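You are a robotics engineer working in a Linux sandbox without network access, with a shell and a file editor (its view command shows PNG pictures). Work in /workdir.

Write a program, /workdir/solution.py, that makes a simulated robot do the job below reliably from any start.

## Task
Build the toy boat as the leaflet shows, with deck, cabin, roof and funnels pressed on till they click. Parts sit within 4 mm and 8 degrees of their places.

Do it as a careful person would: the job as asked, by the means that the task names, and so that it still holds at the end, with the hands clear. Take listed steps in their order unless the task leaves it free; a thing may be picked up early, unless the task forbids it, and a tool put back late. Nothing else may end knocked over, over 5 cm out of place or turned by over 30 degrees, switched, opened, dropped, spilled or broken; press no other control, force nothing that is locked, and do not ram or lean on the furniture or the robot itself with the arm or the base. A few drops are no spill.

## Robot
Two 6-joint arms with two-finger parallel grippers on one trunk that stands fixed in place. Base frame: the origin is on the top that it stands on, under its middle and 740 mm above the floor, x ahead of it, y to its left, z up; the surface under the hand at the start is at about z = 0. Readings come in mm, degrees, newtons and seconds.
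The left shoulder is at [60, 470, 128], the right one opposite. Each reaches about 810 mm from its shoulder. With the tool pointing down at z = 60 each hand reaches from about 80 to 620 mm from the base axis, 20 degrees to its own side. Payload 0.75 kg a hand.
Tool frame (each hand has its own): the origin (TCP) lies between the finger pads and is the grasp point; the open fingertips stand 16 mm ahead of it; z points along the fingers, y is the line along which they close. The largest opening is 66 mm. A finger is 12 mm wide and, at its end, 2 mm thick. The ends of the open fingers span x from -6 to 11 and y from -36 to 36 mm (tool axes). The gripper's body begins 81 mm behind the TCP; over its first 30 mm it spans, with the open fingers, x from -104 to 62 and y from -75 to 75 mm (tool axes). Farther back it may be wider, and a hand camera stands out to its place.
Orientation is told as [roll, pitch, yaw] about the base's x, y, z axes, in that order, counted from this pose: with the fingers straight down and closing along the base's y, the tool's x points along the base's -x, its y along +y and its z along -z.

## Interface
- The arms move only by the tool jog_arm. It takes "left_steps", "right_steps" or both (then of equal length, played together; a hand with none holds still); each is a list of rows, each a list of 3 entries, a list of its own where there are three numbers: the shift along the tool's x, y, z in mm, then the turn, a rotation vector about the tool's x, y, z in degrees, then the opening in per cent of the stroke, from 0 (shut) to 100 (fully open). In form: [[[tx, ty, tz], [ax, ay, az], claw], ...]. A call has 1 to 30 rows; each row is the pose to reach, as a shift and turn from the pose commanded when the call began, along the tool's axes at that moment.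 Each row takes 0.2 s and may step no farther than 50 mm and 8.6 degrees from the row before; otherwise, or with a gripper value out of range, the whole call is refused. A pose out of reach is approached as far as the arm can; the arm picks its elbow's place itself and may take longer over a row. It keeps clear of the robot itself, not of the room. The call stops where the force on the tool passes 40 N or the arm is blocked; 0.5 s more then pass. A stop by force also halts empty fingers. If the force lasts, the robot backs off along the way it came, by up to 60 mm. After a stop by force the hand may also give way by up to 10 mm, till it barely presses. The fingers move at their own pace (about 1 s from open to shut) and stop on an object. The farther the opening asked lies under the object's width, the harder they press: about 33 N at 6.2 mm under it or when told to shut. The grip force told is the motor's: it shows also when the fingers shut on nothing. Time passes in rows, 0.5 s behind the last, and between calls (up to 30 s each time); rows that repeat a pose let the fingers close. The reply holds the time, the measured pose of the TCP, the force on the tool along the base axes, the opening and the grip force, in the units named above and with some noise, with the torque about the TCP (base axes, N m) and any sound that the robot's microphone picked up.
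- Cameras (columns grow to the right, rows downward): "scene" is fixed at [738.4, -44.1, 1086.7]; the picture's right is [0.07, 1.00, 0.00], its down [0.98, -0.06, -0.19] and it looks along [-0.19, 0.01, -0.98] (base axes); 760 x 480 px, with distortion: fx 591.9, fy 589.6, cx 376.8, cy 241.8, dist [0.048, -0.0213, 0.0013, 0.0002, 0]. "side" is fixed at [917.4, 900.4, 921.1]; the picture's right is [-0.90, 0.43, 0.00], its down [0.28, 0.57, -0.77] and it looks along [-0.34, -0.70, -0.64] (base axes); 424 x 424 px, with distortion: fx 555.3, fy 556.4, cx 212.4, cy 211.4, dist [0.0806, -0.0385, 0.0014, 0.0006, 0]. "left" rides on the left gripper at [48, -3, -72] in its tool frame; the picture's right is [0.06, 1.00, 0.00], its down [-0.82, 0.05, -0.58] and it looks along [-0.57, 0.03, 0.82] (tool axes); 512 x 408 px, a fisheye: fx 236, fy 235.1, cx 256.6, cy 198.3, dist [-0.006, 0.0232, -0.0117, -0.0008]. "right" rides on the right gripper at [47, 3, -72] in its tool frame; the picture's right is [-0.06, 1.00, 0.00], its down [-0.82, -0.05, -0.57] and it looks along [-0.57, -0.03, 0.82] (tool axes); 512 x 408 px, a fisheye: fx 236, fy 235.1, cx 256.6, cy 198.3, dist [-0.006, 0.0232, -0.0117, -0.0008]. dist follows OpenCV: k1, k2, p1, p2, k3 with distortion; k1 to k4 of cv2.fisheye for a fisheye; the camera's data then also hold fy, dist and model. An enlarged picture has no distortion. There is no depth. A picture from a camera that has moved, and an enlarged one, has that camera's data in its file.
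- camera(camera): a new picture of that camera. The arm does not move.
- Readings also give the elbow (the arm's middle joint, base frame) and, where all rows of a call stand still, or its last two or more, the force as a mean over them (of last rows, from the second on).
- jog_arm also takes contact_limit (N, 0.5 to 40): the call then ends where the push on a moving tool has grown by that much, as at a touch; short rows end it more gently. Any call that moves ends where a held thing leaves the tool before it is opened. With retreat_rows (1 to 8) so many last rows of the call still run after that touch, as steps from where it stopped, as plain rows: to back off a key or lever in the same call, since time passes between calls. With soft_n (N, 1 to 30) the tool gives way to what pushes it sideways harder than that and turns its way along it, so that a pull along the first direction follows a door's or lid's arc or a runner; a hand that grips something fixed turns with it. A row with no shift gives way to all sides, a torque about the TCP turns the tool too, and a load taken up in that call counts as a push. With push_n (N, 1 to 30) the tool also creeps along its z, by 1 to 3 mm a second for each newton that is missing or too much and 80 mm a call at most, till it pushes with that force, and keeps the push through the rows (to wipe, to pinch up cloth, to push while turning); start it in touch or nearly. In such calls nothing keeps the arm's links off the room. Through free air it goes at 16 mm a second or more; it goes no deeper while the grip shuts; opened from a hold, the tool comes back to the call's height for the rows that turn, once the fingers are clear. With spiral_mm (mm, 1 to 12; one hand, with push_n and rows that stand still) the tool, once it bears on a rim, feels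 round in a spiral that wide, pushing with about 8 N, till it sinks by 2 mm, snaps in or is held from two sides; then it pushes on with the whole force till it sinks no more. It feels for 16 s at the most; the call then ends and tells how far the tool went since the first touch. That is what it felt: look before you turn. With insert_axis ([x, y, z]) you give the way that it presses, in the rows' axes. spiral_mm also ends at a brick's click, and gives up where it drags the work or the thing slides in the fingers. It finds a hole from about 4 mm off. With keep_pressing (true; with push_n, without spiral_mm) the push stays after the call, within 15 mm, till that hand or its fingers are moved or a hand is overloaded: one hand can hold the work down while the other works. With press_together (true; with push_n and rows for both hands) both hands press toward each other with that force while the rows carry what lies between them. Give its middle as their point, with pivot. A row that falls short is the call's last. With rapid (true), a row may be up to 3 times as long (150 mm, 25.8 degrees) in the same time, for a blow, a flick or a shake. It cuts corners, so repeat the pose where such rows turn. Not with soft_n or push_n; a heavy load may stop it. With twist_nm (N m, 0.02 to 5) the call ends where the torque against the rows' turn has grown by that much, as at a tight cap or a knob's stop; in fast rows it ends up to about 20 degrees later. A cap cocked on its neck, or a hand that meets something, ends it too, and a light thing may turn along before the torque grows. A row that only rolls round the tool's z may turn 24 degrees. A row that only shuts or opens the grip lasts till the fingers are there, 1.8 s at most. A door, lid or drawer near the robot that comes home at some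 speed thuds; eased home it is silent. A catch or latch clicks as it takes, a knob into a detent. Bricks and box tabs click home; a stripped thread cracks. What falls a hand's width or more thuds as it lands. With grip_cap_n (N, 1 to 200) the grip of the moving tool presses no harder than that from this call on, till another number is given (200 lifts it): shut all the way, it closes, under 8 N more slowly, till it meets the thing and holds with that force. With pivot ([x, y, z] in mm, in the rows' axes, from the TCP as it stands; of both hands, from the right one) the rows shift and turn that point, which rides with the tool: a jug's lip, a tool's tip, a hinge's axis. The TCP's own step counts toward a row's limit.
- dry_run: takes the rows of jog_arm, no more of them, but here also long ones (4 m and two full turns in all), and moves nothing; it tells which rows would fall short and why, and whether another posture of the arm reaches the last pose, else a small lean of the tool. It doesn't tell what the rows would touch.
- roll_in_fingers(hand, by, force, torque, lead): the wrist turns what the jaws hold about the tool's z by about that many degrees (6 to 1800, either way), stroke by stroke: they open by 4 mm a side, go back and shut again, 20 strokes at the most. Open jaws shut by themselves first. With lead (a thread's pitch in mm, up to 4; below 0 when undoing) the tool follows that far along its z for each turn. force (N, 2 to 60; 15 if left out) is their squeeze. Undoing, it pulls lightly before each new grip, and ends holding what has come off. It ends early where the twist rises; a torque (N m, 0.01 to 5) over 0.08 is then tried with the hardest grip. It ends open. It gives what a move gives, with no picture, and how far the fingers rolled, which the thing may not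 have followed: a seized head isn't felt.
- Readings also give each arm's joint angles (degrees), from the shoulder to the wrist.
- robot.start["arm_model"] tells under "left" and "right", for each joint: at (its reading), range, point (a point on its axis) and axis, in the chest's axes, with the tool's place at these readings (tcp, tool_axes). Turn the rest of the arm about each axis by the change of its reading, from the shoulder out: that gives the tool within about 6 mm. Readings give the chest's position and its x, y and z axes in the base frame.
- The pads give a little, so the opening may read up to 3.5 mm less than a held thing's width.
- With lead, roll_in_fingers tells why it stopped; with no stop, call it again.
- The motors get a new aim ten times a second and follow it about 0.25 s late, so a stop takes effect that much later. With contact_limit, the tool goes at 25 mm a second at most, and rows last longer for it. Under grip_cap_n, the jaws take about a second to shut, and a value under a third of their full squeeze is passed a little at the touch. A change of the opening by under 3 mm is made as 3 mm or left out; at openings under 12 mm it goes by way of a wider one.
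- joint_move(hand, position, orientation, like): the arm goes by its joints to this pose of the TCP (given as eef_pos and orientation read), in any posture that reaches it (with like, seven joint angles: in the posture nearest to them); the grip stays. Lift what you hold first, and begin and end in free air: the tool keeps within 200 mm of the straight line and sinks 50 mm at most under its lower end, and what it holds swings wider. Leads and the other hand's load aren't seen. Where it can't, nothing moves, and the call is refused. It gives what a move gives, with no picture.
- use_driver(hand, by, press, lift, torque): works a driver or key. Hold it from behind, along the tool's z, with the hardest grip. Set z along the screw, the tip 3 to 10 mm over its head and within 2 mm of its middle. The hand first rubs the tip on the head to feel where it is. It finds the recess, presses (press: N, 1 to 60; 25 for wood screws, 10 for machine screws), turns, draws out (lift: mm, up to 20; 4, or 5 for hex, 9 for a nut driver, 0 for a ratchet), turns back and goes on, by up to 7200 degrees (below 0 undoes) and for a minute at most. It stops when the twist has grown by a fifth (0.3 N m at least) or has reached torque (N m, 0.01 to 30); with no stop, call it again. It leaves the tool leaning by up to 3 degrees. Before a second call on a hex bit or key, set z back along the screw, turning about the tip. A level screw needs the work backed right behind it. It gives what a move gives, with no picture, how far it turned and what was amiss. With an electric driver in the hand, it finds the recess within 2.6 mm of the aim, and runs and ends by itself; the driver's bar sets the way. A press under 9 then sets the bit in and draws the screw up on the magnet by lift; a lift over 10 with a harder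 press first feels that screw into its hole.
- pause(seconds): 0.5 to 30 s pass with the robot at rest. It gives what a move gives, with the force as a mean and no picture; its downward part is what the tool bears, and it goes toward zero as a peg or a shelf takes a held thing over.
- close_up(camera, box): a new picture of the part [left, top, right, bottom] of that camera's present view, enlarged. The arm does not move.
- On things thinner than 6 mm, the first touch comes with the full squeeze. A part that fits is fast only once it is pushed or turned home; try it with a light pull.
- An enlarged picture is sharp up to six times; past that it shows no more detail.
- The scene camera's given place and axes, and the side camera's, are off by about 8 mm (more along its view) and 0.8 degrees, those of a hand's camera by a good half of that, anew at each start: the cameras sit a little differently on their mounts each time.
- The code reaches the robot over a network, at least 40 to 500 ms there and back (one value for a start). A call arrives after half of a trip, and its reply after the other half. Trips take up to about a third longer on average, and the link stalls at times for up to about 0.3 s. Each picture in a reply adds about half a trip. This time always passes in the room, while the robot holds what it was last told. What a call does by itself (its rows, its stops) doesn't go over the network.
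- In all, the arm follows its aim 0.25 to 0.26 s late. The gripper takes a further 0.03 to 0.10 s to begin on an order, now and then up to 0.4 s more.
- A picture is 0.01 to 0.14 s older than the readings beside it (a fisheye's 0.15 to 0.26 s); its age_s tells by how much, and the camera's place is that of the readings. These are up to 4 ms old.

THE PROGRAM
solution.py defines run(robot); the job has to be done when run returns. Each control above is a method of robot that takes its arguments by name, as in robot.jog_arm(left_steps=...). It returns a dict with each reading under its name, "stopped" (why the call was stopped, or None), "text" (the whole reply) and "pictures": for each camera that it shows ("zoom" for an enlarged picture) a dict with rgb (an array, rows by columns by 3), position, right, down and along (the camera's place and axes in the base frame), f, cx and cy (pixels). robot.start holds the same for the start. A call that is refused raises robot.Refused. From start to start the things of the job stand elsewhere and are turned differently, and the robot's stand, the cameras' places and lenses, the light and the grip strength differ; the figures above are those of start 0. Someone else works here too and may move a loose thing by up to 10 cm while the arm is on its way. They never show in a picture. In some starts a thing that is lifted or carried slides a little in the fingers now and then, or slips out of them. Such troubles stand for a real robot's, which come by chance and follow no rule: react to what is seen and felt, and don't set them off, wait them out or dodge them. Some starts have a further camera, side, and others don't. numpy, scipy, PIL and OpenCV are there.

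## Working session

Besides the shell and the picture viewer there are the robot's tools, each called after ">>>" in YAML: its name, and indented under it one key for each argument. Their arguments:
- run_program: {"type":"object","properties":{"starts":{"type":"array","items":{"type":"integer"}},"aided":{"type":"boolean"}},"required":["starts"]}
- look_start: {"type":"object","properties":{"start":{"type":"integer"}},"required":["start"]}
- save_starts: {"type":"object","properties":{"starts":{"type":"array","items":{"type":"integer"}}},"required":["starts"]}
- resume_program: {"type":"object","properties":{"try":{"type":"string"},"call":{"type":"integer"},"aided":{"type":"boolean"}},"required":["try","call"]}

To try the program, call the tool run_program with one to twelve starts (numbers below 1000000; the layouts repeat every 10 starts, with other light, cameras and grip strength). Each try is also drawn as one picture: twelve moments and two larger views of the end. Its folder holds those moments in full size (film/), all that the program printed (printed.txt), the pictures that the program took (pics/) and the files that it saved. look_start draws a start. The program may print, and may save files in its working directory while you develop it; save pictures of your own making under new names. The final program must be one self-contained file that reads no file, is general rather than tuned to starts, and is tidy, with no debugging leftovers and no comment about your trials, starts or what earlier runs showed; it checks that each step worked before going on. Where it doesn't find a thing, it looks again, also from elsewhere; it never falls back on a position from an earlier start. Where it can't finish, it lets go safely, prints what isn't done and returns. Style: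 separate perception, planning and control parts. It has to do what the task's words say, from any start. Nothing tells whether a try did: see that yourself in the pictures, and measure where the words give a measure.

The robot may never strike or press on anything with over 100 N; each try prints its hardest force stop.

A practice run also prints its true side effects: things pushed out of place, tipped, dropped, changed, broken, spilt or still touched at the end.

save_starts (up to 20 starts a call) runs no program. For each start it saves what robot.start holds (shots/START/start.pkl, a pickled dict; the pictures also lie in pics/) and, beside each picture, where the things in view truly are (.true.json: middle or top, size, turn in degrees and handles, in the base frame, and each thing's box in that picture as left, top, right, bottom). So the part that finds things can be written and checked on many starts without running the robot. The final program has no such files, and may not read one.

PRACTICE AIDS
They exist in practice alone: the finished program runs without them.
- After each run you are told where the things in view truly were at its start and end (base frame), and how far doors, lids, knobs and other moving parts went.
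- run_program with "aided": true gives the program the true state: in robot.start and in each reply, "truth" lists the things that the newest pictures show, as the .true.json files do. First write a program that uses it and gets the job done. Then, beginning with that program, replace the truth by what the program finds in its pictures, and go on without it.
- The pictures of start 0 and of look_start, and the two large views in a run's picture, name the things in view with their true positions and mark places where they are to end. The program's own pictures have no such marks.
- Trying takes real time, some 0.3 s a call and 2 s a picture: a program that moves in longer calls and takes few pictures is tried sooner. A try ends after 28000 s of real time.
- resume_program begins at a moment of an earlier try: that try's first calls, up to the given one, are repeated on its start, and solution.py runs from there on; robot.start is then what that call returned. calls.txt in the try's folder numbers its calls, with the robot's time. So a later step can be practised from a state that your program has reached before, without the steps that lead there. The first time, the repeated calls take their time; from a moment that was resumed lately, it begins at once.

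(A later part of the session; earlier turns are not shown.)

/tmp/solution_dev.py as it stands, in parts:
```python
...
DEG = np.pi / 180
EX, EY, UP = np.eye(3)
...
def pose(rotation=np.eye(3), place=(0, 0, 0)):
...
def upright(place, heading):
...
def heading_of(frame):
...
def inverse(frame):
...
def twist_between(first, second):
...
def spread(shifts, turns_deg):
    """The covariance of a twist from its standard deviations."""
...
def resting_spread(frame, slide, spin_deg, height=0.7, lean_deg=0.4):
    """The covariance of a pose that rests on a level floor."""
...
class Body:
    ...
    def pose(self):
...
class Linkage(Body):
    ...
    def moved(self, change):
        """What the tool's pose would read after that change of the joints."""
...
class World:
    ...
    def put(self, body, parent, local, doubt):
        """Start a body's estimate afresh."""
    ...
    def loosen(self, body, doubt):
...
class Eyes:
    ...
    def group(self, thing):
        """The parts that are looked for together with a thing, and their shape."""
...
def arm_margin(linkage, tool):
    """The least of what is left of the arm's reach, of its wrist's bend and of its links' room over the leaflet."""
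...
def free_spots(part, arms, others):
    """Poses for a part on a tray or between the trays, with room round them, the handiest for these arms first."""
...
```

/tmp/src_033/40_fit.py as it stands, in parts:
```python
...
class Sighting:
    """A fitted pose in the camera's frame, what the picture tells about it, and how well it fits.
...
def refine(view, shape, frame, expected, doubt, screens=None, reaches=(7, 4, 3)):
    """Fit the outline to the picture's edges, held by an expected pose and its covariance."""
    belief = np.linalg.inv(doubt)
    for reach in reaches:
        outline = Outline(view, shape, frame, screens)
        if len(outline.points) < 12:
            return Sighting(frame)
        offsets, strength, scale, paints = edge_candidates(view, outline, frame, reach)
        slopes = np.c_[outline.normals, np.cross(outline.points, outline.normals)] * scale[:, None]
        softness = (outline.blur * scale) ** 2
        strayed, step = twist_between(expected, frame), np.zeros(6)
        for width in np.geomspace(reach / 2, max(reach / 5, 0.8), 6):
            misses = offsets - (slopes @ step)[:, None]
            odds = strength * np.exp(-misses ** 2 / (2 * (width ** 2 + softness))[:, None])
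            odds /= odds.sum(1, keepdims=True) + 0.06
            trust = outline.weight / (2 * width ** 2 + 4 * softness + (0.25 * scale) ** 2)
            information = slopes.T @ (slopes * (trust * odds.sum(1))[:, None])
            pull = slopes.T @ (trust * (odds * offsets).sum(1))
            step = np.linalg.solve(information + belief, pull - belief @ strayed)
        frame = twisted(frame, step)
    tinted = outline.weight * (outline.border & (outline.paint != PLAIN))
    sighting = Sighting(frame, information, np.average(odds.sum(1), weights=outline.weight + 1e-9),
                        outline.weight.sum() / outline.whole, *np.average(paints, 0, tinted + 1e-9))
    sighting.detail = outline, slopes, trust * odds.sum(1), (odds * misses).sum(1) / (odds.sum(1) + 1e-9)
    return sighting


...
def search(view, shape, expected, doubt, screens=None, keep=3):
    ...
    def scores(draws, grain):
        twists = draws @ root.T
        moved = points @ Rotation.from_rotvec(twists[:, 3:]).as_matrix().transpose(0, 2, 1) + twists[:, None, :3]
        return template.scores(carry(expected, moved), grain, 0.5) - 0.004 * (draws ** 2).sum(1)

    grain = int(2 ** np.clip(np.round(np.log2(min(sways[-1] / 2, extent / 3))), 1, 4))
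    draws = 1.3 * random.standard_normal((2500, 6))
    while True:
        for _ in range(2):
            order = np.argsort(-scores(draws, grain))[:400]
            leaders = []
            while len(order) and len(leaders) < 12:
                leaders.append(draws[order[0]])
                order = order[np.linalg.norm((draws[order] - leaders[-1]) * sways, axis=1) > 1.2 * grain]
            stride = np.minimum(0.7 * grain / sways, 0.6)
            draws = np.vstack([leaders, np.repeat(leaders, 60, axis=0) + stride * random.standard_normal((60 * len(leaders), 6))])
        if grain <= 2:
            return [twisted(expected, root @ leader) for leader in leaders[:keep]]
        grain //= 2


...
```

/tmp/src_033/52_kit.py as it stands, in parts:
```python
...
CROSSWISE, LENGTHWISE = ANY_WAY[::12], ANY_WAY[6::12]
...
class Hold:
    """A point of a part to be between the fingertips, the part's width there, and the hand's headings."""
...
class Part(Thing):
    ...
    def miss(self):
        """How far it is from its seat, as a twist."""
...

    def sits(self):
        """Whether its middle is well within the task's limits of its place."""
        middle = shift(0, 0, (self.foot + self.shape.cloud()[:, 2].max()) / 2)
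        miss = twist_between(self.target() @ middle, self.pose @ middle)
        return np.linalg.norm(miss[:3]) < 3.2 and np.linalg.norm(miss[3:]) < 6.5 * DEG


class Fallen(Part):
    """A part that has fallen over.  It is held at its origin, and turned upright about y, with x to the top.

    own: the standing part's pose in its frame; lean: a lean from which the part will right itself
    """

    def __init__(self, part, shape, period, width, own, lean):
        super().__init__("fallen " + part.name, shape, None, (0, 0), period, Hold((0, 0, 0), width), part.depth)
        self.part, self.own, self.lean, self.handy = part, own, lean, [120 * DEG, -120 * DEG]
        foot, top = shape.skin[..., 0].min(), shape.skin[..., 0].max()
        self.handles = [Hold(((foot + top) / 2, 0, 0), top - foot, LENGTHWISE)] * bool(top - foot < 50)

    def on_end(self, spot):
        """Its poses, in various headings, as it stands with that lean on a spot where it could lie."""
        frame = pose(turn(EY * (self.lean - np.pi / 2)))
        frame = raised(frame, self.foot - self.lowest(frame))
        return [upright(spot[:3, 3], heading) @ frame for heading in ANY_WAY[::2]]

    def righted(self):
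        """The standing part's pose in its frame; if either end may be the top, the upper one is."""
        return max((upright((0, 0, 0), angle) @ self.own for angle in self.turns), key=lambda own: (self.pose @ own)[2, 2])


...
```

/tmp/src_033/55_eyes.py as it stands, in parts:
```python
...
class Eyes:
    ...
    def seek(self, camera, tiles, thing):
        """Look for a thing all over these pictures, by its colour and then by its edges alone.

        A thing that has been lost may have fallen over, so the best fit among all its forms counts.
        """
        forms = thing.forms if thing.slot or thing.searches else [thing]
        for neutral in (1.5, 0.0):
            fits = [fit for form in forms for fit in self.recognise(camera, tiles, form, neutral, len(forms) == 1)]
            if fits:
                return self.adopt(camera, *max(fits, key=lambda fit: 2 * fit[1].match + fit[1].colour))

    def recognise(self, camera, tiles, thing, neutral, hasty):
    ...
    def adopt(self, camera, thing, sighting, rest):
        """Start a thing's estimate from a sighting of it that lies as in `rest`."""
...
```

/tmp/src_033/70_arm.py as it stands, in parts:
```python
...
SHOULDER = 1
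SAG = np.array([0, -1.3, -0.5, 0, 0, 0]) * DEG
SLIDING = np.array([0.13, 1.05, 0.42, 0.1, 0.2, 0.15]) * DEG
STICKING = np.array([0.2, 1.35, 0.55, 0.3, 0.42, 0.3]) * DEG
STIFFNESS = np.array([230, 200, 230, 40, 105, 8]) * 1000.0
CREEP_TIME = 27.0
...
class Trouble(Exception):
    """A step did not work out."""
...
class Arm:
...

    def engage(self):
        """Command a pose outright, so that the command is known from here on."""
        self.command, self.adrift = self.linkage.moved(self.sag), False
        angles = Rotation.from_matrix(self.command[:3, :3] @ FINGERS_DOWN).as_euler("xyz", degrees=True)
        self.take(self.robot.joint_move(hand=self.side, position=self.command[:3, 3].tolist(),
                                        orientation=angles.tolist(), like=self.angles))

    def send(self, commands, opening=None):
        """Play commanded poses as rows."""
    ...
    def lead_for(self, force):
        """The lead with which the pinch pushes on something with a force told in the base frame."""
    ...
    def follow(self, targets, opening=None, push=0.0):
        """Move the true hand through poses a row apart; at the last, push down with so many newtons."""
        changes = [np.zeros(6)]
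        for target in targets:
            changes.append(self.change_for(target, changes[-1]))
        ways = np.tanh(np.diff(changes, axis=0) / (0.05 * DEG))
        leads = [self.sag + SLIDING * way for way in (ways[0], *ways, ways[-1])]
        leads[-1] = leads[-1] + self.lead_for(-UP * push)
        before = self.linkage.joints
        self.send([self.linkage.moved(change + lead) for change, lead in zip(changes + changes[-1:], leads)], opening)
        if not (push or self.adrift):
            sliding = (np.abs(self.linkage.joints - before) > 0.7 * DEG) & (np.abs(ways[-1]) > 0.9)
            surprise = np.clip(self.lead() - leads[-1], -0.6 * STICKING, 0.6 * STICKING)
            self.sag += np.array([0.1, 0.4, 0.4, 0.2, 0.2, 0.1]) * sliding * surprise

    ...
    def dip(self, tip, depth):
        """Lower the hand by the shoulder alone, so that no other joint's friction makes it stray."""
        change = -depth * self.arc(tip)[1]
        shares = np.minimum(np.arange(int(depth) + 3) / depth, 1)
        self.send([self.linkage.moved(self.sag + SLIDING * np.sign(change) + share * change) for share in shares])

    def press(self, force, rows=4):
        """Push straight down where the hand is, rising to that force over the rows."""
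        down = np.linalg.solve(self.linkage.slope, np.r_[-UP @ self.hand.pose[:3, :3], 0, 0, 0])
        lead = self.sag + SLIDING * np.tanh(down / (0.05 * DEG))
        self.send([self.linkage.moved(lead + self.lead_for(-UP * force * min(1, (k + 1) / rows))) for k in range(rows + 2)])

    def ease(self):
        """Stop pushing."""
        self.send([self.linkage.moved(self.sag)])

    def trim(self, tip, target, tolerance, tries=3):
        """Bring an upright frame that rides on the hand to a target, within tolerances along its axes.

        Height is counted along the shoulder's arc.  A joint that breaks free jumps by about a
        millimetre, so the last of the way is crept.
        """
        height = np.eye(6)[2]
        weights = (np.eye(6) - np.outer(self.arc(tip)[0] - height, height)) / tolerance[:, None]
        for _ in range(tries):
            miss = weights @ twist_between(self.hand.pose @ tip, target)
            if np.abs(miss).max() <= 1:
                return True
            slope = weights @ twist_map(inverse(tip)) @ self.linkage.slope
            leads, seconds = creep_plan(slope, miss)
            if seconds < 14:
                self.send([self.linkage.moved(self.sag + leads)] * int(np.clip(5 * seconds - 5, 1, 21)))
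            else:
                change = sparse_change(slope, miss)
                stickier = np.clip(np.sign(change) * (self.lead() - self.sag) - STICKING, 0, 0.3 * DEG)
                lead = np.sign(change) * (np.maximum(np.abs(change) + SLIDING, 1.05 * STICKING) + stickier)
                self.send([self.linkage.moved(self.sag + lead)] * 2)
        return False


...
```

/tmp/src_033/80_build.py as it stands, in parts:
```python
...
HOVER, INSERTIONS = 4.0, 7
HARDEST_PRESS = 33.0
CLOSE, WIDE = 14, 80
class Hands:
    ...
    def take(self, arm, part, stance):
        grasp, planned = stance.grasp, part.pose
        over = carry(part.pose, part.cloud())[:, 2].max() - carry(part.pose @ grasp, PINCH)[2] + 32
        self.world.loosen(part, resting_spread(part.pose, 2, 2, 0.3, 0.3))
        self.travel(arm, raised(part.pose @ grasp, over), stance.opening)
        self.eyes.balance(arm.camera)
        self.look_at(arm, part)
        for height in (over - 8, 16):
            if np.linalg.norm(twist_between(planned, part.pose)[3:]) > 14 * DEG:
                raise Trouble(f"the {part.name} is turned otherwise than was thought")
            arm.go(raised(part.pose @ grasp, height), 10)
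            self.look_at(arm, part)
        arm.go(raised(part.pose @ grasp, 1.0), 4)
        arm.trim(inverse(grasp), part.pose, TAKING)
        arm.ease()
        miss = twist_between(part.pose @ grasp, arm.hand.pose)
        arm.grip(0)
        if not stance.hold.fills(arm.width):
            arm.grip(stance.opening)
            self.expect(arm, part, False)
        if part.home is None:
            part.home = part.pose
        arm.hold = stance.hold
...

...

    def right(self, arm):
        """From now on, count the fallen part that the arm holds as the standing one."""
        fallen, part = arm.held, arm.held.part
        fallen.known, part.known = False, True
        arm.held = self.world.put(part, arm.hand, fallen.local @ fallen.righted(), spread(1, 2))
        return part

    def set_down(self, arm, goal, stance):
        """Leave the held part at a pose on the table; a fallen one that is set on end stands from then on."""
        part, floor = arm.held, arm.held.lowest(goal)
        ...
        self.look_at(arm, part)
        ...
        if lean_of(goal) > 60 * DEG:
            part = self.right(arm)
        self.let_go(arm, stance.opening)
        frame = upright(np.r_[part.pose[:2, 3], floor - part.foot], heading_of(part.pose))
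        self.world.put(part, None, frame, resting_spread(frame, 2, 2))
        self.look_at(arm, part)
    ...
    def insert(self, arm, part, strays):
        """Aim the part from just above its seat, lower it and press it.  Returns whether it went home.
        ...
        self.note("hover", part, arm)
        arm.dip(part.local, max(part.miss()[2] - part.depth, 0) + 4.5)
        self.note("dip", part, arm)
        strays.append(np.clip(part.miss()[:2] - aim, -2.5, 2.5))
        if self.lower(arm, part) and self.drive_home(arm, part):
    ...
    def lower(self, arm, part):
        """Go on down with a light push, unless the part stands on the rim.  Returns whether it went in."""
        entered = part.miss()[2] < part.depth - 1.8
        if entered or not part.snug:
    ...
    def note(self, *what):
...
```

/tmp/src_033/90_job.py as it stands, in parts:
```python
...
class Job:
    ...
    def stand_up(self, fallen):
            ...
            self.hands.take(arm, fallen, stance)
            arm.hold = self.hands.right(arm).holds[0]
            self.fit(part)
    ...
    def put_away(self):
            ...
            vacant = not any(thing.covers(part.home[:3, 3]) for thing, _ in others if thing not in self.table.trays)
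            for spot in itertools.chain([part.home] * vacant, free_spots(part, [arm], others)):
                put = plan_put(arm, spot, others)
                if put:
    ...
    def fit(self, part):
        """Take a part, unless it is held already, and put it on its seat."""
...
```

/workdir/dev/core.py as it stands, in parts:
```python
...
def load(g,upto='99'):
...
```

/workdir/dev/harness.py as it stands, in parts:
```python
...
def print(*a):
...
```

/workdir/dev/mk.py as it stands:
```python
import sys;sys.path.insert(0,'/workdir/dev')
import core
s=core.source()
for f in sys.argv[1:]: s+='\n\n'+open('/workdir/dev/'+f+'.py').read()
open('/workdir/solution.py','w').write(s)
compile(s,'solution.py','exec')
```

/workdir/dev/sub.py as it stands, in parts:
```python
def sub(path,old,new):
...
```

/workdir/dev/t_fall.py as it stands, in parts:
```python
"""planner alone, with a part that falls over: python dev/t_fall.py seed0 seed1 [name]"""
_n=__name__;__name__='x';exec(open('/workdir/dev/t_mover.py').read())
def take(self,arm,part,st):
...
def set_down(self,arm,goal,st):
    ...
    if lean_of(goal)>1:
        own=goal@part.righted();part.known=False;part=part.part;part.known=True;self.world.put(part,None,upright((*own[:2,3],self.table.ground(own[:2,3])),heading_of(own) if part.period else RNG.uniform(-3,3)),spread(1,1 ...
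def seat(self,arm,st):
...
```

```bash
cd /workdir; cat > /tmp/e.py <<'E'
import sys;sys.path.insert(0,'/workdir/dev')
from sub import sub
f='70_arm.py'
sub(f,'''SAG = np.array([0, -1.3, -0.5, 0, 0, 0]) * DEG
SLIDING = np.array([0.13, 1.05, 0.42, 0.1, 0.2, 0.15]) * DEG
STICKING = np.array([0.2, 1.35, 0.55, 0.3, 0.42, 0.3]) * DEG
''','''SAG = np.array([0, -1.36, -0.46, 0, 0, 0]) * DEG
SLIDING = np.array([0.13, 1.13, 0.42, 0.1, 0.2, 0.15]) * DEG
STICKING = np.array([0.2, 1.36, 0.55, 0.3, 0.42, 0.3]) * DEG
LOAD_SLOPE, USUAL_ANGLE = np.array([0, 0.55, 0, 0, 0, 0]), 30 * DEG
''')
sub(f,'''    def engage(self):
        """Command a pose outright, so that the command is known from here on."""
        self.command, self.adrift = self.linkage.moved(self.sag), False
''','''    def load(self, change=0.0):
        """The factor on each joint's sag and friction: the shoulder bears more the farther it reaches out."""
        return 1 + LOAD_SLOPE * (self.linkage.joints + change - USUAL_ANGLE)

    def allowance(self, friction=0.0, change=0.0):
        """The lead that makes up for the sag and that friction, after that change of the joints."""
        return self.load(change) * (self.sag + friction)

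    def engage(self):
        """Command a pose outright, so that the command is known from here on."""
        self.command, self.adrift = self.linkage.moved(self.allowance()), False
''')
sub(f,'''        leads = [self.sag + SLIDING * way for way in (ways[0], *ways, ways[-1])]
        leads[-1] = leads[-1] + self.lead_for(-UP * push)
        before = self.linkage.joints
        self.send([self.linkage.moved(change + lead) for change, lead in zip(changes + changes[-1:], leads)], opening)
''','''        changes.append(changes[-1])
        leads = [self.allowance(SLIDING * way, change) for way, change in zip((ways[0], *ways, ways[-1]), changes)]
        leads[-1] = leads[-1] + self.lead_for(-UP * push)
        before = self.linkage.joints
        self.send([self.linkage.moved(change + lead) for change, lead in zip(changes, leads)], opening)
''')
sub(f,'''self.sag += np.array([0.1, 0.4, 0.4, 0.2, 0.2, 0.1]) * sliding * surprise''','''self.sag += np.array([0.1, 0.25, 0.4, 0.2, 0.2, 0.1]) * sliding * surprise''')
sub(f,'''self.linkage.moved(self.sag + SLIDING * np.sign(change) + share * change)''','''self.linkage.moved(self.allowance(SLIDING * np.sign(change)) + share * change)''')
sub(f,'''lead = self.sag + SLIDING * np.tanh(down / (0.05 * DEG))''','''lead = self.allowance(SLIDING * np.tanh(down / (0.05 * DEG)))''')
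sub(f,'''self.send([self.linkage.moved(self.sag)])''','''self.send([self.linkage.moved(self.allowance())])''')
sub(f,'''self.linkage.moved(self.sag + leads)]''','''self.linkage.moved(self.allowance(leads))]''')
sub(f,'''                stickier = np.clip(np.sign(change) * (self.lead() - self.sag) - STICKING, 0, 0.3 * DEG)
                lead = np.sign(change) * (np.maximum(np.abs(change) + SLIDING, 1.05 * STICKING) + stickier)
                self.send([self.linkage.moved(self.sag + lead)] * 2)
''','''                stickier = np.clip(np.sign(change) * (self.lead() / self.load() - self.sag) - STICKING, 0, 0.3 * DEG)
                lead = np.maximum(np.abs(change) / self.load() + SLIDING, 1.05 * STICKING) + stickier
                self.send([self.linkage.moved(self.allowance(np.sign(change) * lead))] * 2)
''')
f='80_build.py'
sub(f,'''        arm.dip(part.local, max(part.miss()[2] - part.depth, 0) + 4.5)
        self.note("dip", part, arm)
''','''        for _ in range(2):
            arm.dip(part.local, max(part.miss()[2] - part.depth, 0) + 4.5)
            self.note("dip", part, arm)
            if part.entered() or arm.force[2] > TOUCH:
                break
''')
sub(f,'''entered = part.miss()[2] < part.depth - 1.8''','''entered = part.entered()''')
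sub(f,'''HARDEST_PRESS = 33.0''','''TOUCH, HARDEST_PRESS = 2.5, 33.0''')
sub(f,'''            if np.linalg.norm(twist_between(planned, part.pose)[3:]) > 14 * DEG:
                raise Trouble(f"the {part.name} is turned otherwise than was thought")
''','''            turned = np.linalg.norm(twist_between(planned, part.pose)[3:])
            if turned > 14 * DEG or arm_margin(arm.linkage, part.pose @ grasp) < -10:
                raise Trouble(f"the {part.name} lies otherwise than was thought")
''')
sub(f,'''    def right(self, arm):
        """From now on, count the fallen part that the arm holds as the standing one."""
        fallen, part = arm.held, arm.held.part
        fallen.known, part.known = False, True
        arm.held = self.world.put(part, arm.hand, fallen.local @ fallen.righted(), spread(1, 2))
        return part
''','''    def tip(self, arm):
        """From now on, count the held part as standing if it had fallen, or as fallen if it stood."""
        old, (new, frame) = arm.held, arm.held.tipped()
        old.known, new.known = False, True
        arm.held = self.world.put(new, arm.hand, old.local @ frame, spread(1, 2))
        return new
''')
sub(f,'''        """Leave the held part at a pose on the table; a fallen one that is set on end stands from then on."""''','''        """Leave the held part at a pose on the table, which may stand it up or lay it down."""''')
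sub(f,'''            part = self.right(arm)
''','''            part = self.tip(arm)
''')
sub(f,'''        frame = upright(np.r_[part.pose[:2, 3], floor - part.foot], heading_of(part.pose))
''','''        frame = upright(np.r_[part.pose[:2, 3], floor - part.foot], np.arctan2(part.pose[1, 0], part.pose[0, 0]))
''')
f='52_kit.py'
sub(f,'''    def sits(self):''','''    def entered(self):
        """Whether it is lower than it could be if it stood on its seat's rim."""
        return self.miss()[2] < self.depth - 1.8

    def tipped(self):
        """The form that it takes when it is tipped over, and that form's pose in its frame."""
        return self.forms[-1], inverse(self.forms[-1].own)

    def sits(self):''')
sub(f,'''    def righted(self):
        """The standing part's pose in its frame; if either end may be the top, the upper one is."""
        return max((upright((0, 0, 0), angle) @ self.own for angle in self.turns), key=lambda own: (self.pose @ own)[2, 2])
''','''    def tipped(self):
        """The standing part, and its pose in this frame; if either end may be the top, the upper one is."""
        frames = [upright((0, 0, 0), angle) @ self.own for angle in self.turns]
        return self.part, max(frames, key=lambda frame: (self.pose @ frame)[2, 2])
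''')
sub(f,'''        self.handles = [Hold(((foot + top) / 2, 0, 0), top - foot, LENGTHWISE)] * bool(top - foot < 50)
''','''        self.handles = [Hold(((foot + top) / 2, 0, 0), top - foot, LENGTHWISE)] * bool(top - foot < 50)
        if not part.stands:
            self.handles, self.holds = self.holds, [Hold((0, 0, 0), width, np.array([np.pi]))]
''')
sub(f,'''    own: the standing part's pose in its frame; lean: a lean from which the part will right itself
''','''    own: the standing part's pose in its frame; lean: a lean from which the part will right itself
    One that cannot stand goes straight to its seat, so it is held with the camera toward its top.
''')
f='90_job.py'
sub(f,'''self.hands.right(arm).holds[0]''','''self.hands.tip(arm).holds[0]''')
sub(f,'''            for spot in itertools.chain([part.home] * vacant, free_spots(part, [arm], others)):
''','''            lying = [spot @ form.own for form in part.forms[1:] if not part.stands for spot in free_spots(form, [arm], others)]
            for spot in itertools.chain([part.home] * vacant, lying, free_spots(part, [arm], others)):
''')
f='55_eyes.py'
sub(f,'''        forms = thing.forms if thing.slot or thing.searches else [thing]
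''','''        lost = thing.slot is not None or thing.searches
        forms = thing.forms if lost else [thing]
''')
sub(f,'''                return self.adopt(camera, *max(fits, key=lambda fit: 2 * fit[1].match + fit[1].colour))
''','''                form, sighting, rest = max(fits, key=lambda fit: 2 * fit[1].match + fit[1].colour)
                self.adopt(camera, form, sighting, rest)
                if lost and thing in self.table.parts[1:]:
                    self.world.loosen(form, resting_spread(form.pose, 0, 0, 2, 3))
                return
''')
sub(f,'''        A thing that has been lost may have fallen over, so the best fit among all its forms counts.
''','''        A part that has been lost may have fallen over, so the best fit among all its forms counts,
        and it may rest on something with one end.
''')
sub('40_fit.py','''    sighting = Sighting(frame, information, np.average(odds.sum(1), weights=outline.weight + 1e-9),
                        outline.weight.sum() / outline.whole, *np.average(paints, 0, tinted + 1e-9))
    sighting.detail = outline, slopes, trust * odds.sum(1), (odds * misses).sum(1) / (odds.sum(1) + 1e-9)
    return sighting
''','''    sighting = Sighting(frame, information, np.average(odds.sum(1), weights=outline.weight + 1e-9),
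                        outline.weight.sum() / outline.whole, *np.average(paints, 0, tinted + 1e-9))
    sighting.detail = outline, slopes, trust * odds.sum(1), (odds * misses).sum(1) / (odds.sum(1) + 1e-9)  # dev
    return sighting
''')
E
python /tmp/e.py; sed -i 's/own=goal@part.righted();/own=goal@part.tipped()[1];/' dev/t_fall.py; export OMP_NUM_THREADS=1; (python dev/t_fall.py 0 12 mast > /tmp/a.txt & python dev/t_fall.py 12 24 mast > /tmp/b.txt; wait); cat /tmp/a.txt /tmp/b.txt | cut -c1-220
```

```text
0 ok   fallen mast w18 [415. 253.] h82 l:fallen mast(t35 s-82 c0)=(s104 m48 c0) T0  0s
1 ok   fallen mast w18 [422. 250.] h161 l:fallen mast(t35 s18 c0)=(s88 m30 c0) T0  0s
2 ok   fallen mast w18 [450. 215.] h-160 l:fallen mast(t35 s66 c0)=(s103 m49 c0) T0  0s
3 ok   fallen mast w18 [419. 189.] h-122 l:fallen mast(t30 s108 c0)=(s99 m43 c0) T0  0s
4 ok   fallen mast w18 [403. 206.] h-117 l:fallen mast(t35 s115 c0)=(s87 m29 c0) T0  0s
5 ok   fallen mast w18 [360. 203.] h-77 l:fallen mast(t0 s144 c15)>470,220(s-60 m50 c0) l:fallen mast(t35 s-74 c0)=(s90 m42 c0) T0  1s
6 ok   fallen mast w18 [483. 150.] h-45 l:fallen mast(t10 s-9 c0)>470,220(s123 m47 c0) l:fallen mast(t35 s-74 c0)=(s101 m47 c0) T0  1s
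7 ok   fallen mast w18 [410. 217.] h-98 l:fallen mast(t25 s126 c0)=(s99 m44 c0) T0  0s
8 ok   fallen mast w18 [468. 239.] h-27 l:fallen mast(t10 s2 c0)>450,220(s123 m42 c0) l:fallen mast(t35 s-74 c0)=(s99 m41 c0) T0  1s
9 ok   fallen mast w18 [451. 240.] h86 l:fallen mast(t35 s-78 c0)=(s102 m47 c0) T0  0s
10 ok   fallen mast w18 [472. 268.] h53 l:fallen mast(t35 s-114 c0)=(s104 m48 c0) T0  0s
11 ok   fallen mast w18 [386. 211.] h103 l:fallen mast(t30 s-48 c2)=(s103 m47 c0) T0  0s
bad 0 of 12
12 ok   fallen mast w18 [435. 190.] h14 l:fallen mast(t25 s-136 c0)=(s101 m42 c0) T0  0s
13 ok   fallen mast w18 [441. 324.] h-179 l:fallen mast(t30 s29 c10)=(s99 m43 c0) T0  0s
14 ok   fallen mast w18 [446. 226.] h77 l:fallen mast(t35 s-85 c0)=(s87 m29 c0) T0  0s
15 ok   fallen mast w18 [438. 176.] h-163 l:fallen mast(t35 s67 c0)=(s90 m42 c0) T0  0s
16 ok   fallen mast w18 [443. 207.] h-121 l:fallen mast(t25 s104 c0)=(s99 m44 c0) T0  0s
17 ok   fallen mast w18 [407. 226.] h85 l:fallen mast(t35 s-75 c0)=(s101 m46 c0) T0  0s
18 ok   fallen mast w18 [428. 174.] h27 l:fallen mast(t35 s-125 c0)=(s99 m41 c0) T0  0s
19 ok   fallen mast w18 [436. 266.] h-158 l:fallen mast(t35 s65 c0)=(s102 m47 c0) T0  0s
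20 ok   fallen mast w18 [439. 221.] h-82 l:fallen mast(t20 s137 c0)=(s100 m45 c11) T0  0s
21 ok   fallen mast w18 [440. 148.] h-147 l:fallen mast(t35 s86 c0)=(s88 m30 c0) T0  0s
22 ok   fallen mast w18 [468. 173.] h81 l:fallen mast(t35 s-76 c0)=(s103 m49 c0) T0  0s
23 ok   fallen mast w18 [423. 219.] h-139 l:fallen mast(t35 s91 c0)=(s100 m41 c0) T0  0s
bad 0 of 12
```

```bash
cd /workdir; for r in 47 46 52 50; do echo $r $(grep -B3 -m1 -- "-- take .* fallen mast" runs/032_start$r/log.txt | grep checkpoint); done; python dev/res.py 032_start47 807
```

```text
47 == checkpoint call 807 t 1395.2 real 1286 cpu 141
46 == checkpoint call 1087 t 1687.4 real 1659 cpu 227
52 == checkpoint call 1086 t 1946.1 real 1736 cpu 188
50 == checkpoint call 826 t 1398.6 real 1299 cpu 147
```

>>> resume_program:
  try: "032_start47"
  call: 807
  aided: true

```text
start 47: the program ran to its end; ended at 1513 s after 69 calls; force stops 0; side effects: none; picture: runs/034_start47/film.png
truly, at the start (base frame, mm): boat hull middle [477.0, -72.0, 20.0], turned 101.0 degrees; ballast weight middle [600.0, -336.0, 15.0], turned 176.0 degrees; ballast weight middle [604.0, -286.0, 15.0], turned 176.0 degrees; paddle wheel axle middle [483.0, -298.0, 31.0], turned 176.0 degrees; boat mast middle [409.0, 257.0, 51.0], turned 92.0 degrees; toy captain middle [464.0, 259.0, 25.0], turned 92.0 degrees; orange lifebuoy middle [527.0, 253.0, 9.0], turned 92.0 degrees; white lifebuoy middle [591.0, 256.0, 9.0], turned 92.0 degrees; boat deck middle [504.0, -407.0, 22.0], turned 176.0 degrees; boat cabin middle [588.0, 149.0, 24.0], turned 92.0 degrees; cabin roof middle [508.0, 146.0, 15.0], turned 92.0 degrees; boat funnel middle [414.0, 117.0, 22.0], turned 92.0 degrees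; boat funnel middle [412.0, 175.0, 22.0], turned 92.0 degrees; boat leaflet middle [186.0, 145.0, 133.0], turned 81.0 degrees; small red t-shirt middle [204.0, -254.0, 11.0], its own corners (two of the hem, then the upper outer ends) [[95.0, -281.0, 12.0], [95.0, -207.0, 8.0], [174.0, -188.0, 9.0], [176.0, -319.0, 11.0]], the middle of its top edge [92.0, -259.0, 8.0], 27% lying open; cabin parts tray middle [502.0, 190.0, 9.0], turned 92.0 degrees
truly, at the end (base frame, mm): boat hull middle [395.0, -25.0, 20.0], turned 124.0 degrees; ballast weight middle [434.0, -82.0, 16.0], turned -56.0 degrees; ballast weight middle [379.0, -1.0, 16.0], turned -56.0 degrees; paddle wheel axle middle [415.0, -54.0, 29.0], turned -146.0 degrees; boat mast middle [353.0, 37.0, 92.0], turned 0.0 degrees; toy captain middle [372.0, 9.0, 66.0], turned 124.0 degrees; orange lifebuoy middle [440.0, -91.0, 50.0], turned 154.0 degrees; white lifebuoy middle [441.0, -92.0, 60.0], turned 94.0 degrees; boat deck middle [395.0, -25.0, 54.0], turned 124.0 degrees; boat cabin middle [406.0, -42.0, 65.0], turned 124.0 degrees; cabin roof middle [406.0, -42.0, 91.0], turned 124.0 degrees; boat funnel middle [395.0, -25.0, 108.0], turned -158.0 degrees; boat funnel middle [417.0, -59.0, 108.0], turned 19.0 degrees; deck parts tray middle [513.0, -355.0, 7.0], turned 86.0 degrees; small red t-shirt middle [204.0, -254.0, 11.0], its own corners (two of the hem, then the upper outer ends) [[95.0, -281.0, 12.0], [95.0, -207.0, 8.0], [174.0, -188.0, 9.0], [176.0, -319.0, 11.0]], the middle of its top edge [92.0, -259.0, 8.0], 27% lying open; cabin parts tray middle [502.0, 190.0, 9.0], turned 92.0 degrees
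875 left []
876 t 1495.8
```

```bash
cd /workdir; cut -c1-150 runs/034_start47/log.txt | head -50; python dev/res.py 032_start50 826
```

```text
== checkpoint call 809 t 0 real 1088 cpu 2
-- take 809 fallen mast [437.8 240.7  13. ] left t9 h-30 cost0 open32
     see 811 left fallen mast m0.65 c0.85 s0.91 [4.1 0.2 0. ] [ 0.   4.5 -1. ]
     see 811 left fallen mast wide m0.86 c0.86 s0.91 [2.3 0.2 2.6] [ 0.  10.3 -1. ]
     see 813 left fallen mast m0.86 c0.89 s0.91 [-0.3 -0.1  0.1] [-0.   0.4 -0.1]
     see 815 left fallen mast m0.85 c0.83 s0.90 [-0.  -0.1  0.2] [0.  0.2 0.1]
     trim True 0 calls 0s [ 1.  -0.8  0.7] -> [ 1.  -0.8  0.7] [-0.2 -0.3  0.1] sag [-0.01, -1.24, -0.44, -0.17, 0.03, 0.03]
   held 17.5
     see 822 left fallen mast m0.87 c0.83 s0.85 [-0.2  0.   0.5] [-0.   0.9 -0.4]
     see 827 left fallen mast m0.87 c0.94 s0.91 [-0.1  2.9 -1.4] [ 0.  -0.2 -0.2]
== checkpoint call 831 t 1438.0 real 1129 cpu 4
-- take 831 fallen mast [447.8 210.3  12.3] left t34 h-94 cost0 open32
     see 834 left fallen mast m0.78 c0.75 s0.82 [-2.  -0.3  0.7] [-0.  -0.5  0.1]
     see 836 left fallen mast m0.75 c0.64 s0.80 [ 0.2 -0.1  0.2] [ 0.  -0.2 -0. ]
     see 838 left fallen mast m0.75 c0.42 s0.78 [ 0.7 -0.   0.5] [-0.   0.2 -0.1]
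     trim True 0 calls 0s [-0.4  0.2 -1. ] -> [-0.4  0.2 -1. ] [0.1 0.4 0.3] sag [-0.01, -1.3, -0.48, -0.09, 0.0, 0.03]
   held 17.5
     see 845 left mast m0.84 c0.60 s0.69 [-0.3  0.2 -0.4] [ 0.1  0.6 -0. ]
     see 845 left hull m0.77 c0.56 s0.21 [ 0.1 -0.5 -1.3] [ 0.2 -0.4 -0.4]
     see 845 left deck m0.74 c0.52 s0.29 [ 0.1  0.  -0.1] [-0.3  0.4 -0.1]
     see 847 left mast m0.73 c0.40 s0.71 [-0.3 -0.3  0.3] [-0.1 -0.2  0. ]
     see 847 left hull m0.68 c0.57 s0.06 [ 0.5 -0.4  0.9] [0.2 0.1 0.1]
     see 847 left deck m0.79 c0.35 s0.13 [ 0.5 -0.1  0.1] [ 0.5 -0.3 -0.2]
     trim True 1 calls 6s [0.7 0.4 0.6] -> [ 0.1 -0.4 -0.3] [ 0.1 -0.3  0.2] sag [-0.01, -1.32, -0.48, -0.05, -0.01, 0.05]
   848 hover mast [-0.1  0.8 19.8] [ 0.3  0.2 -0.2] F [-0.8  1.5 -1. ] w 17.5
   849 dip mast [-0.5 -0.2 11.2] [-0.5  0.5 -0.3] F [-2.5  2.3  2. ] w 17.5
   850 down mast [-1.1 -1.6  5.8] [-0.   0.4 -0.1] F [ 5.  -5.1  0.2] w 17.5
   851 down mast [-1.  -0.4 -2.5] [ 0.   0.4 -0.3] F [0.9 0.5 5.4] w 17.5
     see 852 left mast m0.79 c0.56 s0.63 [-0.2 -0.  -0.3] [-0.   0.3 -0. ]
     see 852 left hull m0.67 c0.62 s0.10 [ 1.4 -0.7  0.1] [ 0.   0.2 -0.3]
     see 852 left deck m0.80 c0.53 s0.14 [0.1 0.1 0.1] [ 0.1  0.1 -0.5]
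   852 seen mast [ 0.7  0.3 -2.7] [-0.   0.8  0.1] F [0.9 0.5 5.4] w 17.5
     see 856 left hull m0.73 c0.53 s0.09 [-0.3  0.  -0.2] [0.1 0.1 0.1]
     see 856 left deck m0.81 c0.59 s0.26 [ 0.1  0.1 -0.6] [ 0.8 -0.2 -0. ]
     see 856 left mast m0.78 c0.55 s0.67 [ 0.6  0.3 -2. ] [ 0.6 -0.3  0. ]
   856 after mast [ 0.6  0.3 -1.9] [ 0.6 -0.3  0. ] F [-1.1  0.2 -3.6] w 32.6
== checkpoint call 861 t 1495.8 real 1192 cpu 8
     see 862 scene hull m0.68 c0.58 s0.33 [ 0.1  0.2 -0.5] [0.3 0.4 0.3]
     see 862 scene aft weight m0.00 c0.00 s0.00 [0. 0. 0.] [0. 0. 0.]
     see 863 side aft weight m0.00 c0.00 s0.00 [0. 0. 0.] [0. 0. 0.]
     see 864 scene fore weight m0.00 c0.00 s0.00 [0. 0. 0.] [0. 0. 0.]
     see 865 side fore weight m0.00 c0.00 s0.00 [0. 0. 0.] [0. 0. 0.]
     see 867 side axle m0.88 c0.98 s0.29 [ 1.9 -0.2  3. ] [0.  0.8 0.6]
     see 868 scene hull m0.68 c0.51 s0.28 [-0.1  0.8 -1.6] [ 0.2  0.2 -0.1]
     see 870 scene hull m0.68 c0.55 s0.26 [ 0.   0.7 -1.4] [ 0.1  0.1 -0. ]
     see 872 scene hull m0.65 c0.50 s0.34 [ 0.9  0.2 -0.5] [ 0.  -0.4 -0.3]
     see 872 scene hull wide m0.65 c0.50 s0.34 [ 1.   0.3 -0.8] [ 0.  -0.4 -0.3]
     see 873 side captain m0.89 c0.36 s0.75 [ 1.  -0.1 -0.3] [-0.8  0.3  0. ]
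     see 874 scene hull m0.70 c0.55 s0.22 [ 0.4 -0.6  2.3] [ 0.3 -0.5 -0.5]
## 875 left []
```

>>> resume_program:
  try: "032_start50"
  call: 826
  aided: true

```text
start 50: the program ran to its end; ended at 1553 s after 90 calls; force stops 0; side effects: none; picture: runs/035_start50/film.png
truly, at the start (base frame, mm): boat hull middle [494.0, -88.0, 20.0], turned 85.0 degrees; ballast weight middle [594.0, -323.0, 15.0], turned 175.0 degrees; ballast weight middle [598.0, -274.0, 15.0], turned 175.0 degrees; paddle wheel axle middle [477.0, -285.0, 31.0], turned 175.0 degrees; boat mast middle [412.0, 262.0, 51.0], turned 97.0 degrees; toy captain middle [467.0, 268.0, 25.0], turned 97.0 degrees; orange lifebuoy middle [530.0, 268.0, 9.0], turned 97.0 degrees; white lifebuoy middle [594.0, 275.0, 9.0], turned 97.0 degrees; boat deck middle [498.0, -394.0, 22.0], turned 175.0 degrees; boat cabin middle [599.0, 168.0, 24.0], turned 97.0 degrees; cabin roof middle [520.0, 159.0, 15.0], turned 97.0 degrees; boat funnel middle [429.0, 123.0, 22.0], turned 97.0 degrees; boat funnel middle [422.0, 180.0, 22.0], turned 97.0 degrees; boat leaflet middle [196.0, 156.0, 133.0], turned 87.0 degrees; cabin parts tray middle [510.0, 203.0, 9.0], turned 97.0 degrees; small red t-shirt middle [204.0, -254.0, 11.0], its own corners (two of the hem, then the upper outer ends) [[95.0, -281.0, 12.0], [95.0, -207.0, 8.0], [174.0, -188.0, 9.0], [176.0, -319.0, 11.0]], the middle of its top edge [92.0, -259.0, 8.0], 27% lying open
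truly, at the end (base frame, mm): boat hull middle [392.0, -29.0, 20.0], turned 126.0 degrees; ballast weight middle [374.0, -5.0, 16.0], turned -54.0 degrees; ballast weight middle [431.0, -84.0, 16.0], turned 127.0 degrees; paddle wheel axle middle [412.0, -58.0, 29.0], turned -144.0 degrees; boat mast middle [348.0, 32.0, 92.0], turned -27.0 degrees; toy captain middle [368.0, 5.0, 66.0], turned 126.0 degrees; orange lifebuoy middle [441.0, -95.0, 50.0], turned 125.0 degrees; white lifebuoy middle [440.0, -94.0, 60.0], turned 111.0 degrees; boat deck middle [392.0, -29.0, 54.0], turned 126.0 degrees; boat cabin middle [404.0, -45.0, 65.0], turned 126.0 degrees; cabin roof middle [404.0, -45.0, 91.0], turned 126.0 degrees; boat funnel middle [415.0, -61.0, 108.0], turned 25.0 degrees; boat funnel middle [392.0, -29.0, 108.0], turned -11.0 degrees; deck parts tray middle [507.0, -342.0, 7.0], turned 85.0 degrees; small red t-shirt middle [204.0, -254.0, 11.0], its own corners (two of the hem, then the upper outer ends) [[95.0, -281.0, 12.0], [95.0, -207.0, 8.0], [174.0, -188.0, 9.0], [176.0, -319.0, 11.0]], the middle of its top edge [92.0, -259.0, 8.0], 27% lying open; cabin parts tray middle [510.0, 203.0, 9.0], turned 97.0 degrees
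830 Trouble: the fallen mast lies otherwise than was thought
915 left []
916 t 1536.5
```

```bash
cd /workdir; cat > dev/aft.py <<'E'
import sys,glob,re,numpy as np,collections
np.set_printoptions(suppress=True,precision=1,linewidth=200)
D=collections.defaultdict(list)
for pat in sys.argv[1:]:
  for f in sorted(glob.glob('runs/'+pat+'*/log.txt')):
    for l in open(f):
        m=re.match(r'\s+\d+ (after) (.*?) \[(.*?)\] \[(.*?)\]',l)
        if m: D[m.group(2)].append(np.array((m.group(3)+' '+m.group(4)).split(),float))
for k,v in D.items():
    v=np.array(v);print('%-12s'%k,len(v),'med',np.median(v,0),'sd',v.std(0),'max',np.abs(v).max(0))
E
python dev/aft.py 026 030 031 032
```

```text
aft weight   28 med [ 0.5 -0.2 -0.4  0.2 -0.2  0. ] sd [0.9 0.8 0.8 0.8 1.4 0.7] max [2.  3.2 1.9 1.7 2.9 1.8]
fore weight  26 med [ 0.8 -0.3 -0.7 -0.1 -1.4 -0.1] sd [1.2 0.5 0.5 0.5 2.2 0.6] max [2.4 0.8 2.4 1.1 5.3 1.2]
axle         26 med [0.1 0.4 0.1 0.  0.  0. ] sd [0.6 0.6 0.2 0.  0.1 0.1] max [1.5 1.2 0.6 0.  0.3 0.3]
deck         26 med [-0.1 -0.1  0.5  0.3 -0.4  0. ] sd [0.4 0.8 0.7 0.2 0.2 0.3] max [1.2 2.3 1.7 0.5 1.  1. ]
cabin        26 med [-0.2  0.   0.   0.   0.2 -0.2] sd [0.2 0.1 0.1 0.2 0.1 0.4] max [0.5 0.2 0.2 0.7 0.4 1.1]
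roof         26 med [ 1.1  0.1  0.2  0.1 -0.3 -0.1] sd [0.5 0.1 0.2 0.2 0.3 0.3] max [1.4 0.2 0.4 0.5 1.6 0.9]
aft funnel   26 med [-0.1  0.1 -0.4  0.  -0.1  0. ] sd [0.3 0.4 0.2 0.3 0.2 0. ] max [0.6 0.7 0.7 1.  0.4 0. ]
fore funnel  26 med [ 0.   0.5 -0.6 -0.2  0.1  0. ] sd [0.5 0.7 0.4 0.7 0.5 0. ] max [1.2 2.  1.3 3.2 1.7 0. ]
orange buoy  26 med [ 0.1 -0.6  0.8  0.  -0.1  0. ] sd [0.7 0.5 0.2 0.3 0.4 0. ] max [1.3 1.5 1.4 0.7 1.1 0. ]
white buoy   26 med [ 0.3 -0.1  0.7  0.2 -0.9  0. ] sd [0.6 0.4 0.2 0.4 0.3 0. ] max [1.5 1.  1.1 1.8 1.6 0. ]
captain      27 med [ 0.1 -0.1  0.1  0.1  0.7  0. ] sd [0.7 0.9 0.2 0.3 0.4 0. ] max [1.6 4.5 0.5 0.7 1.7 0. ]
mast         25 med [ 0.  -0.2 -0.3 -0.6  0.4  0. ] sd [0.4 0.4 0.4 1.1 0.5 0. ] max [1.  0.7 1.6 4.9 2.1 0. ]
```

```bash
cd /workdir; python dev/mk.py harness; rm -rf runs/0[01]*/pics runs/02*/pics; du -sh runs
```

```text
16G	runs
```

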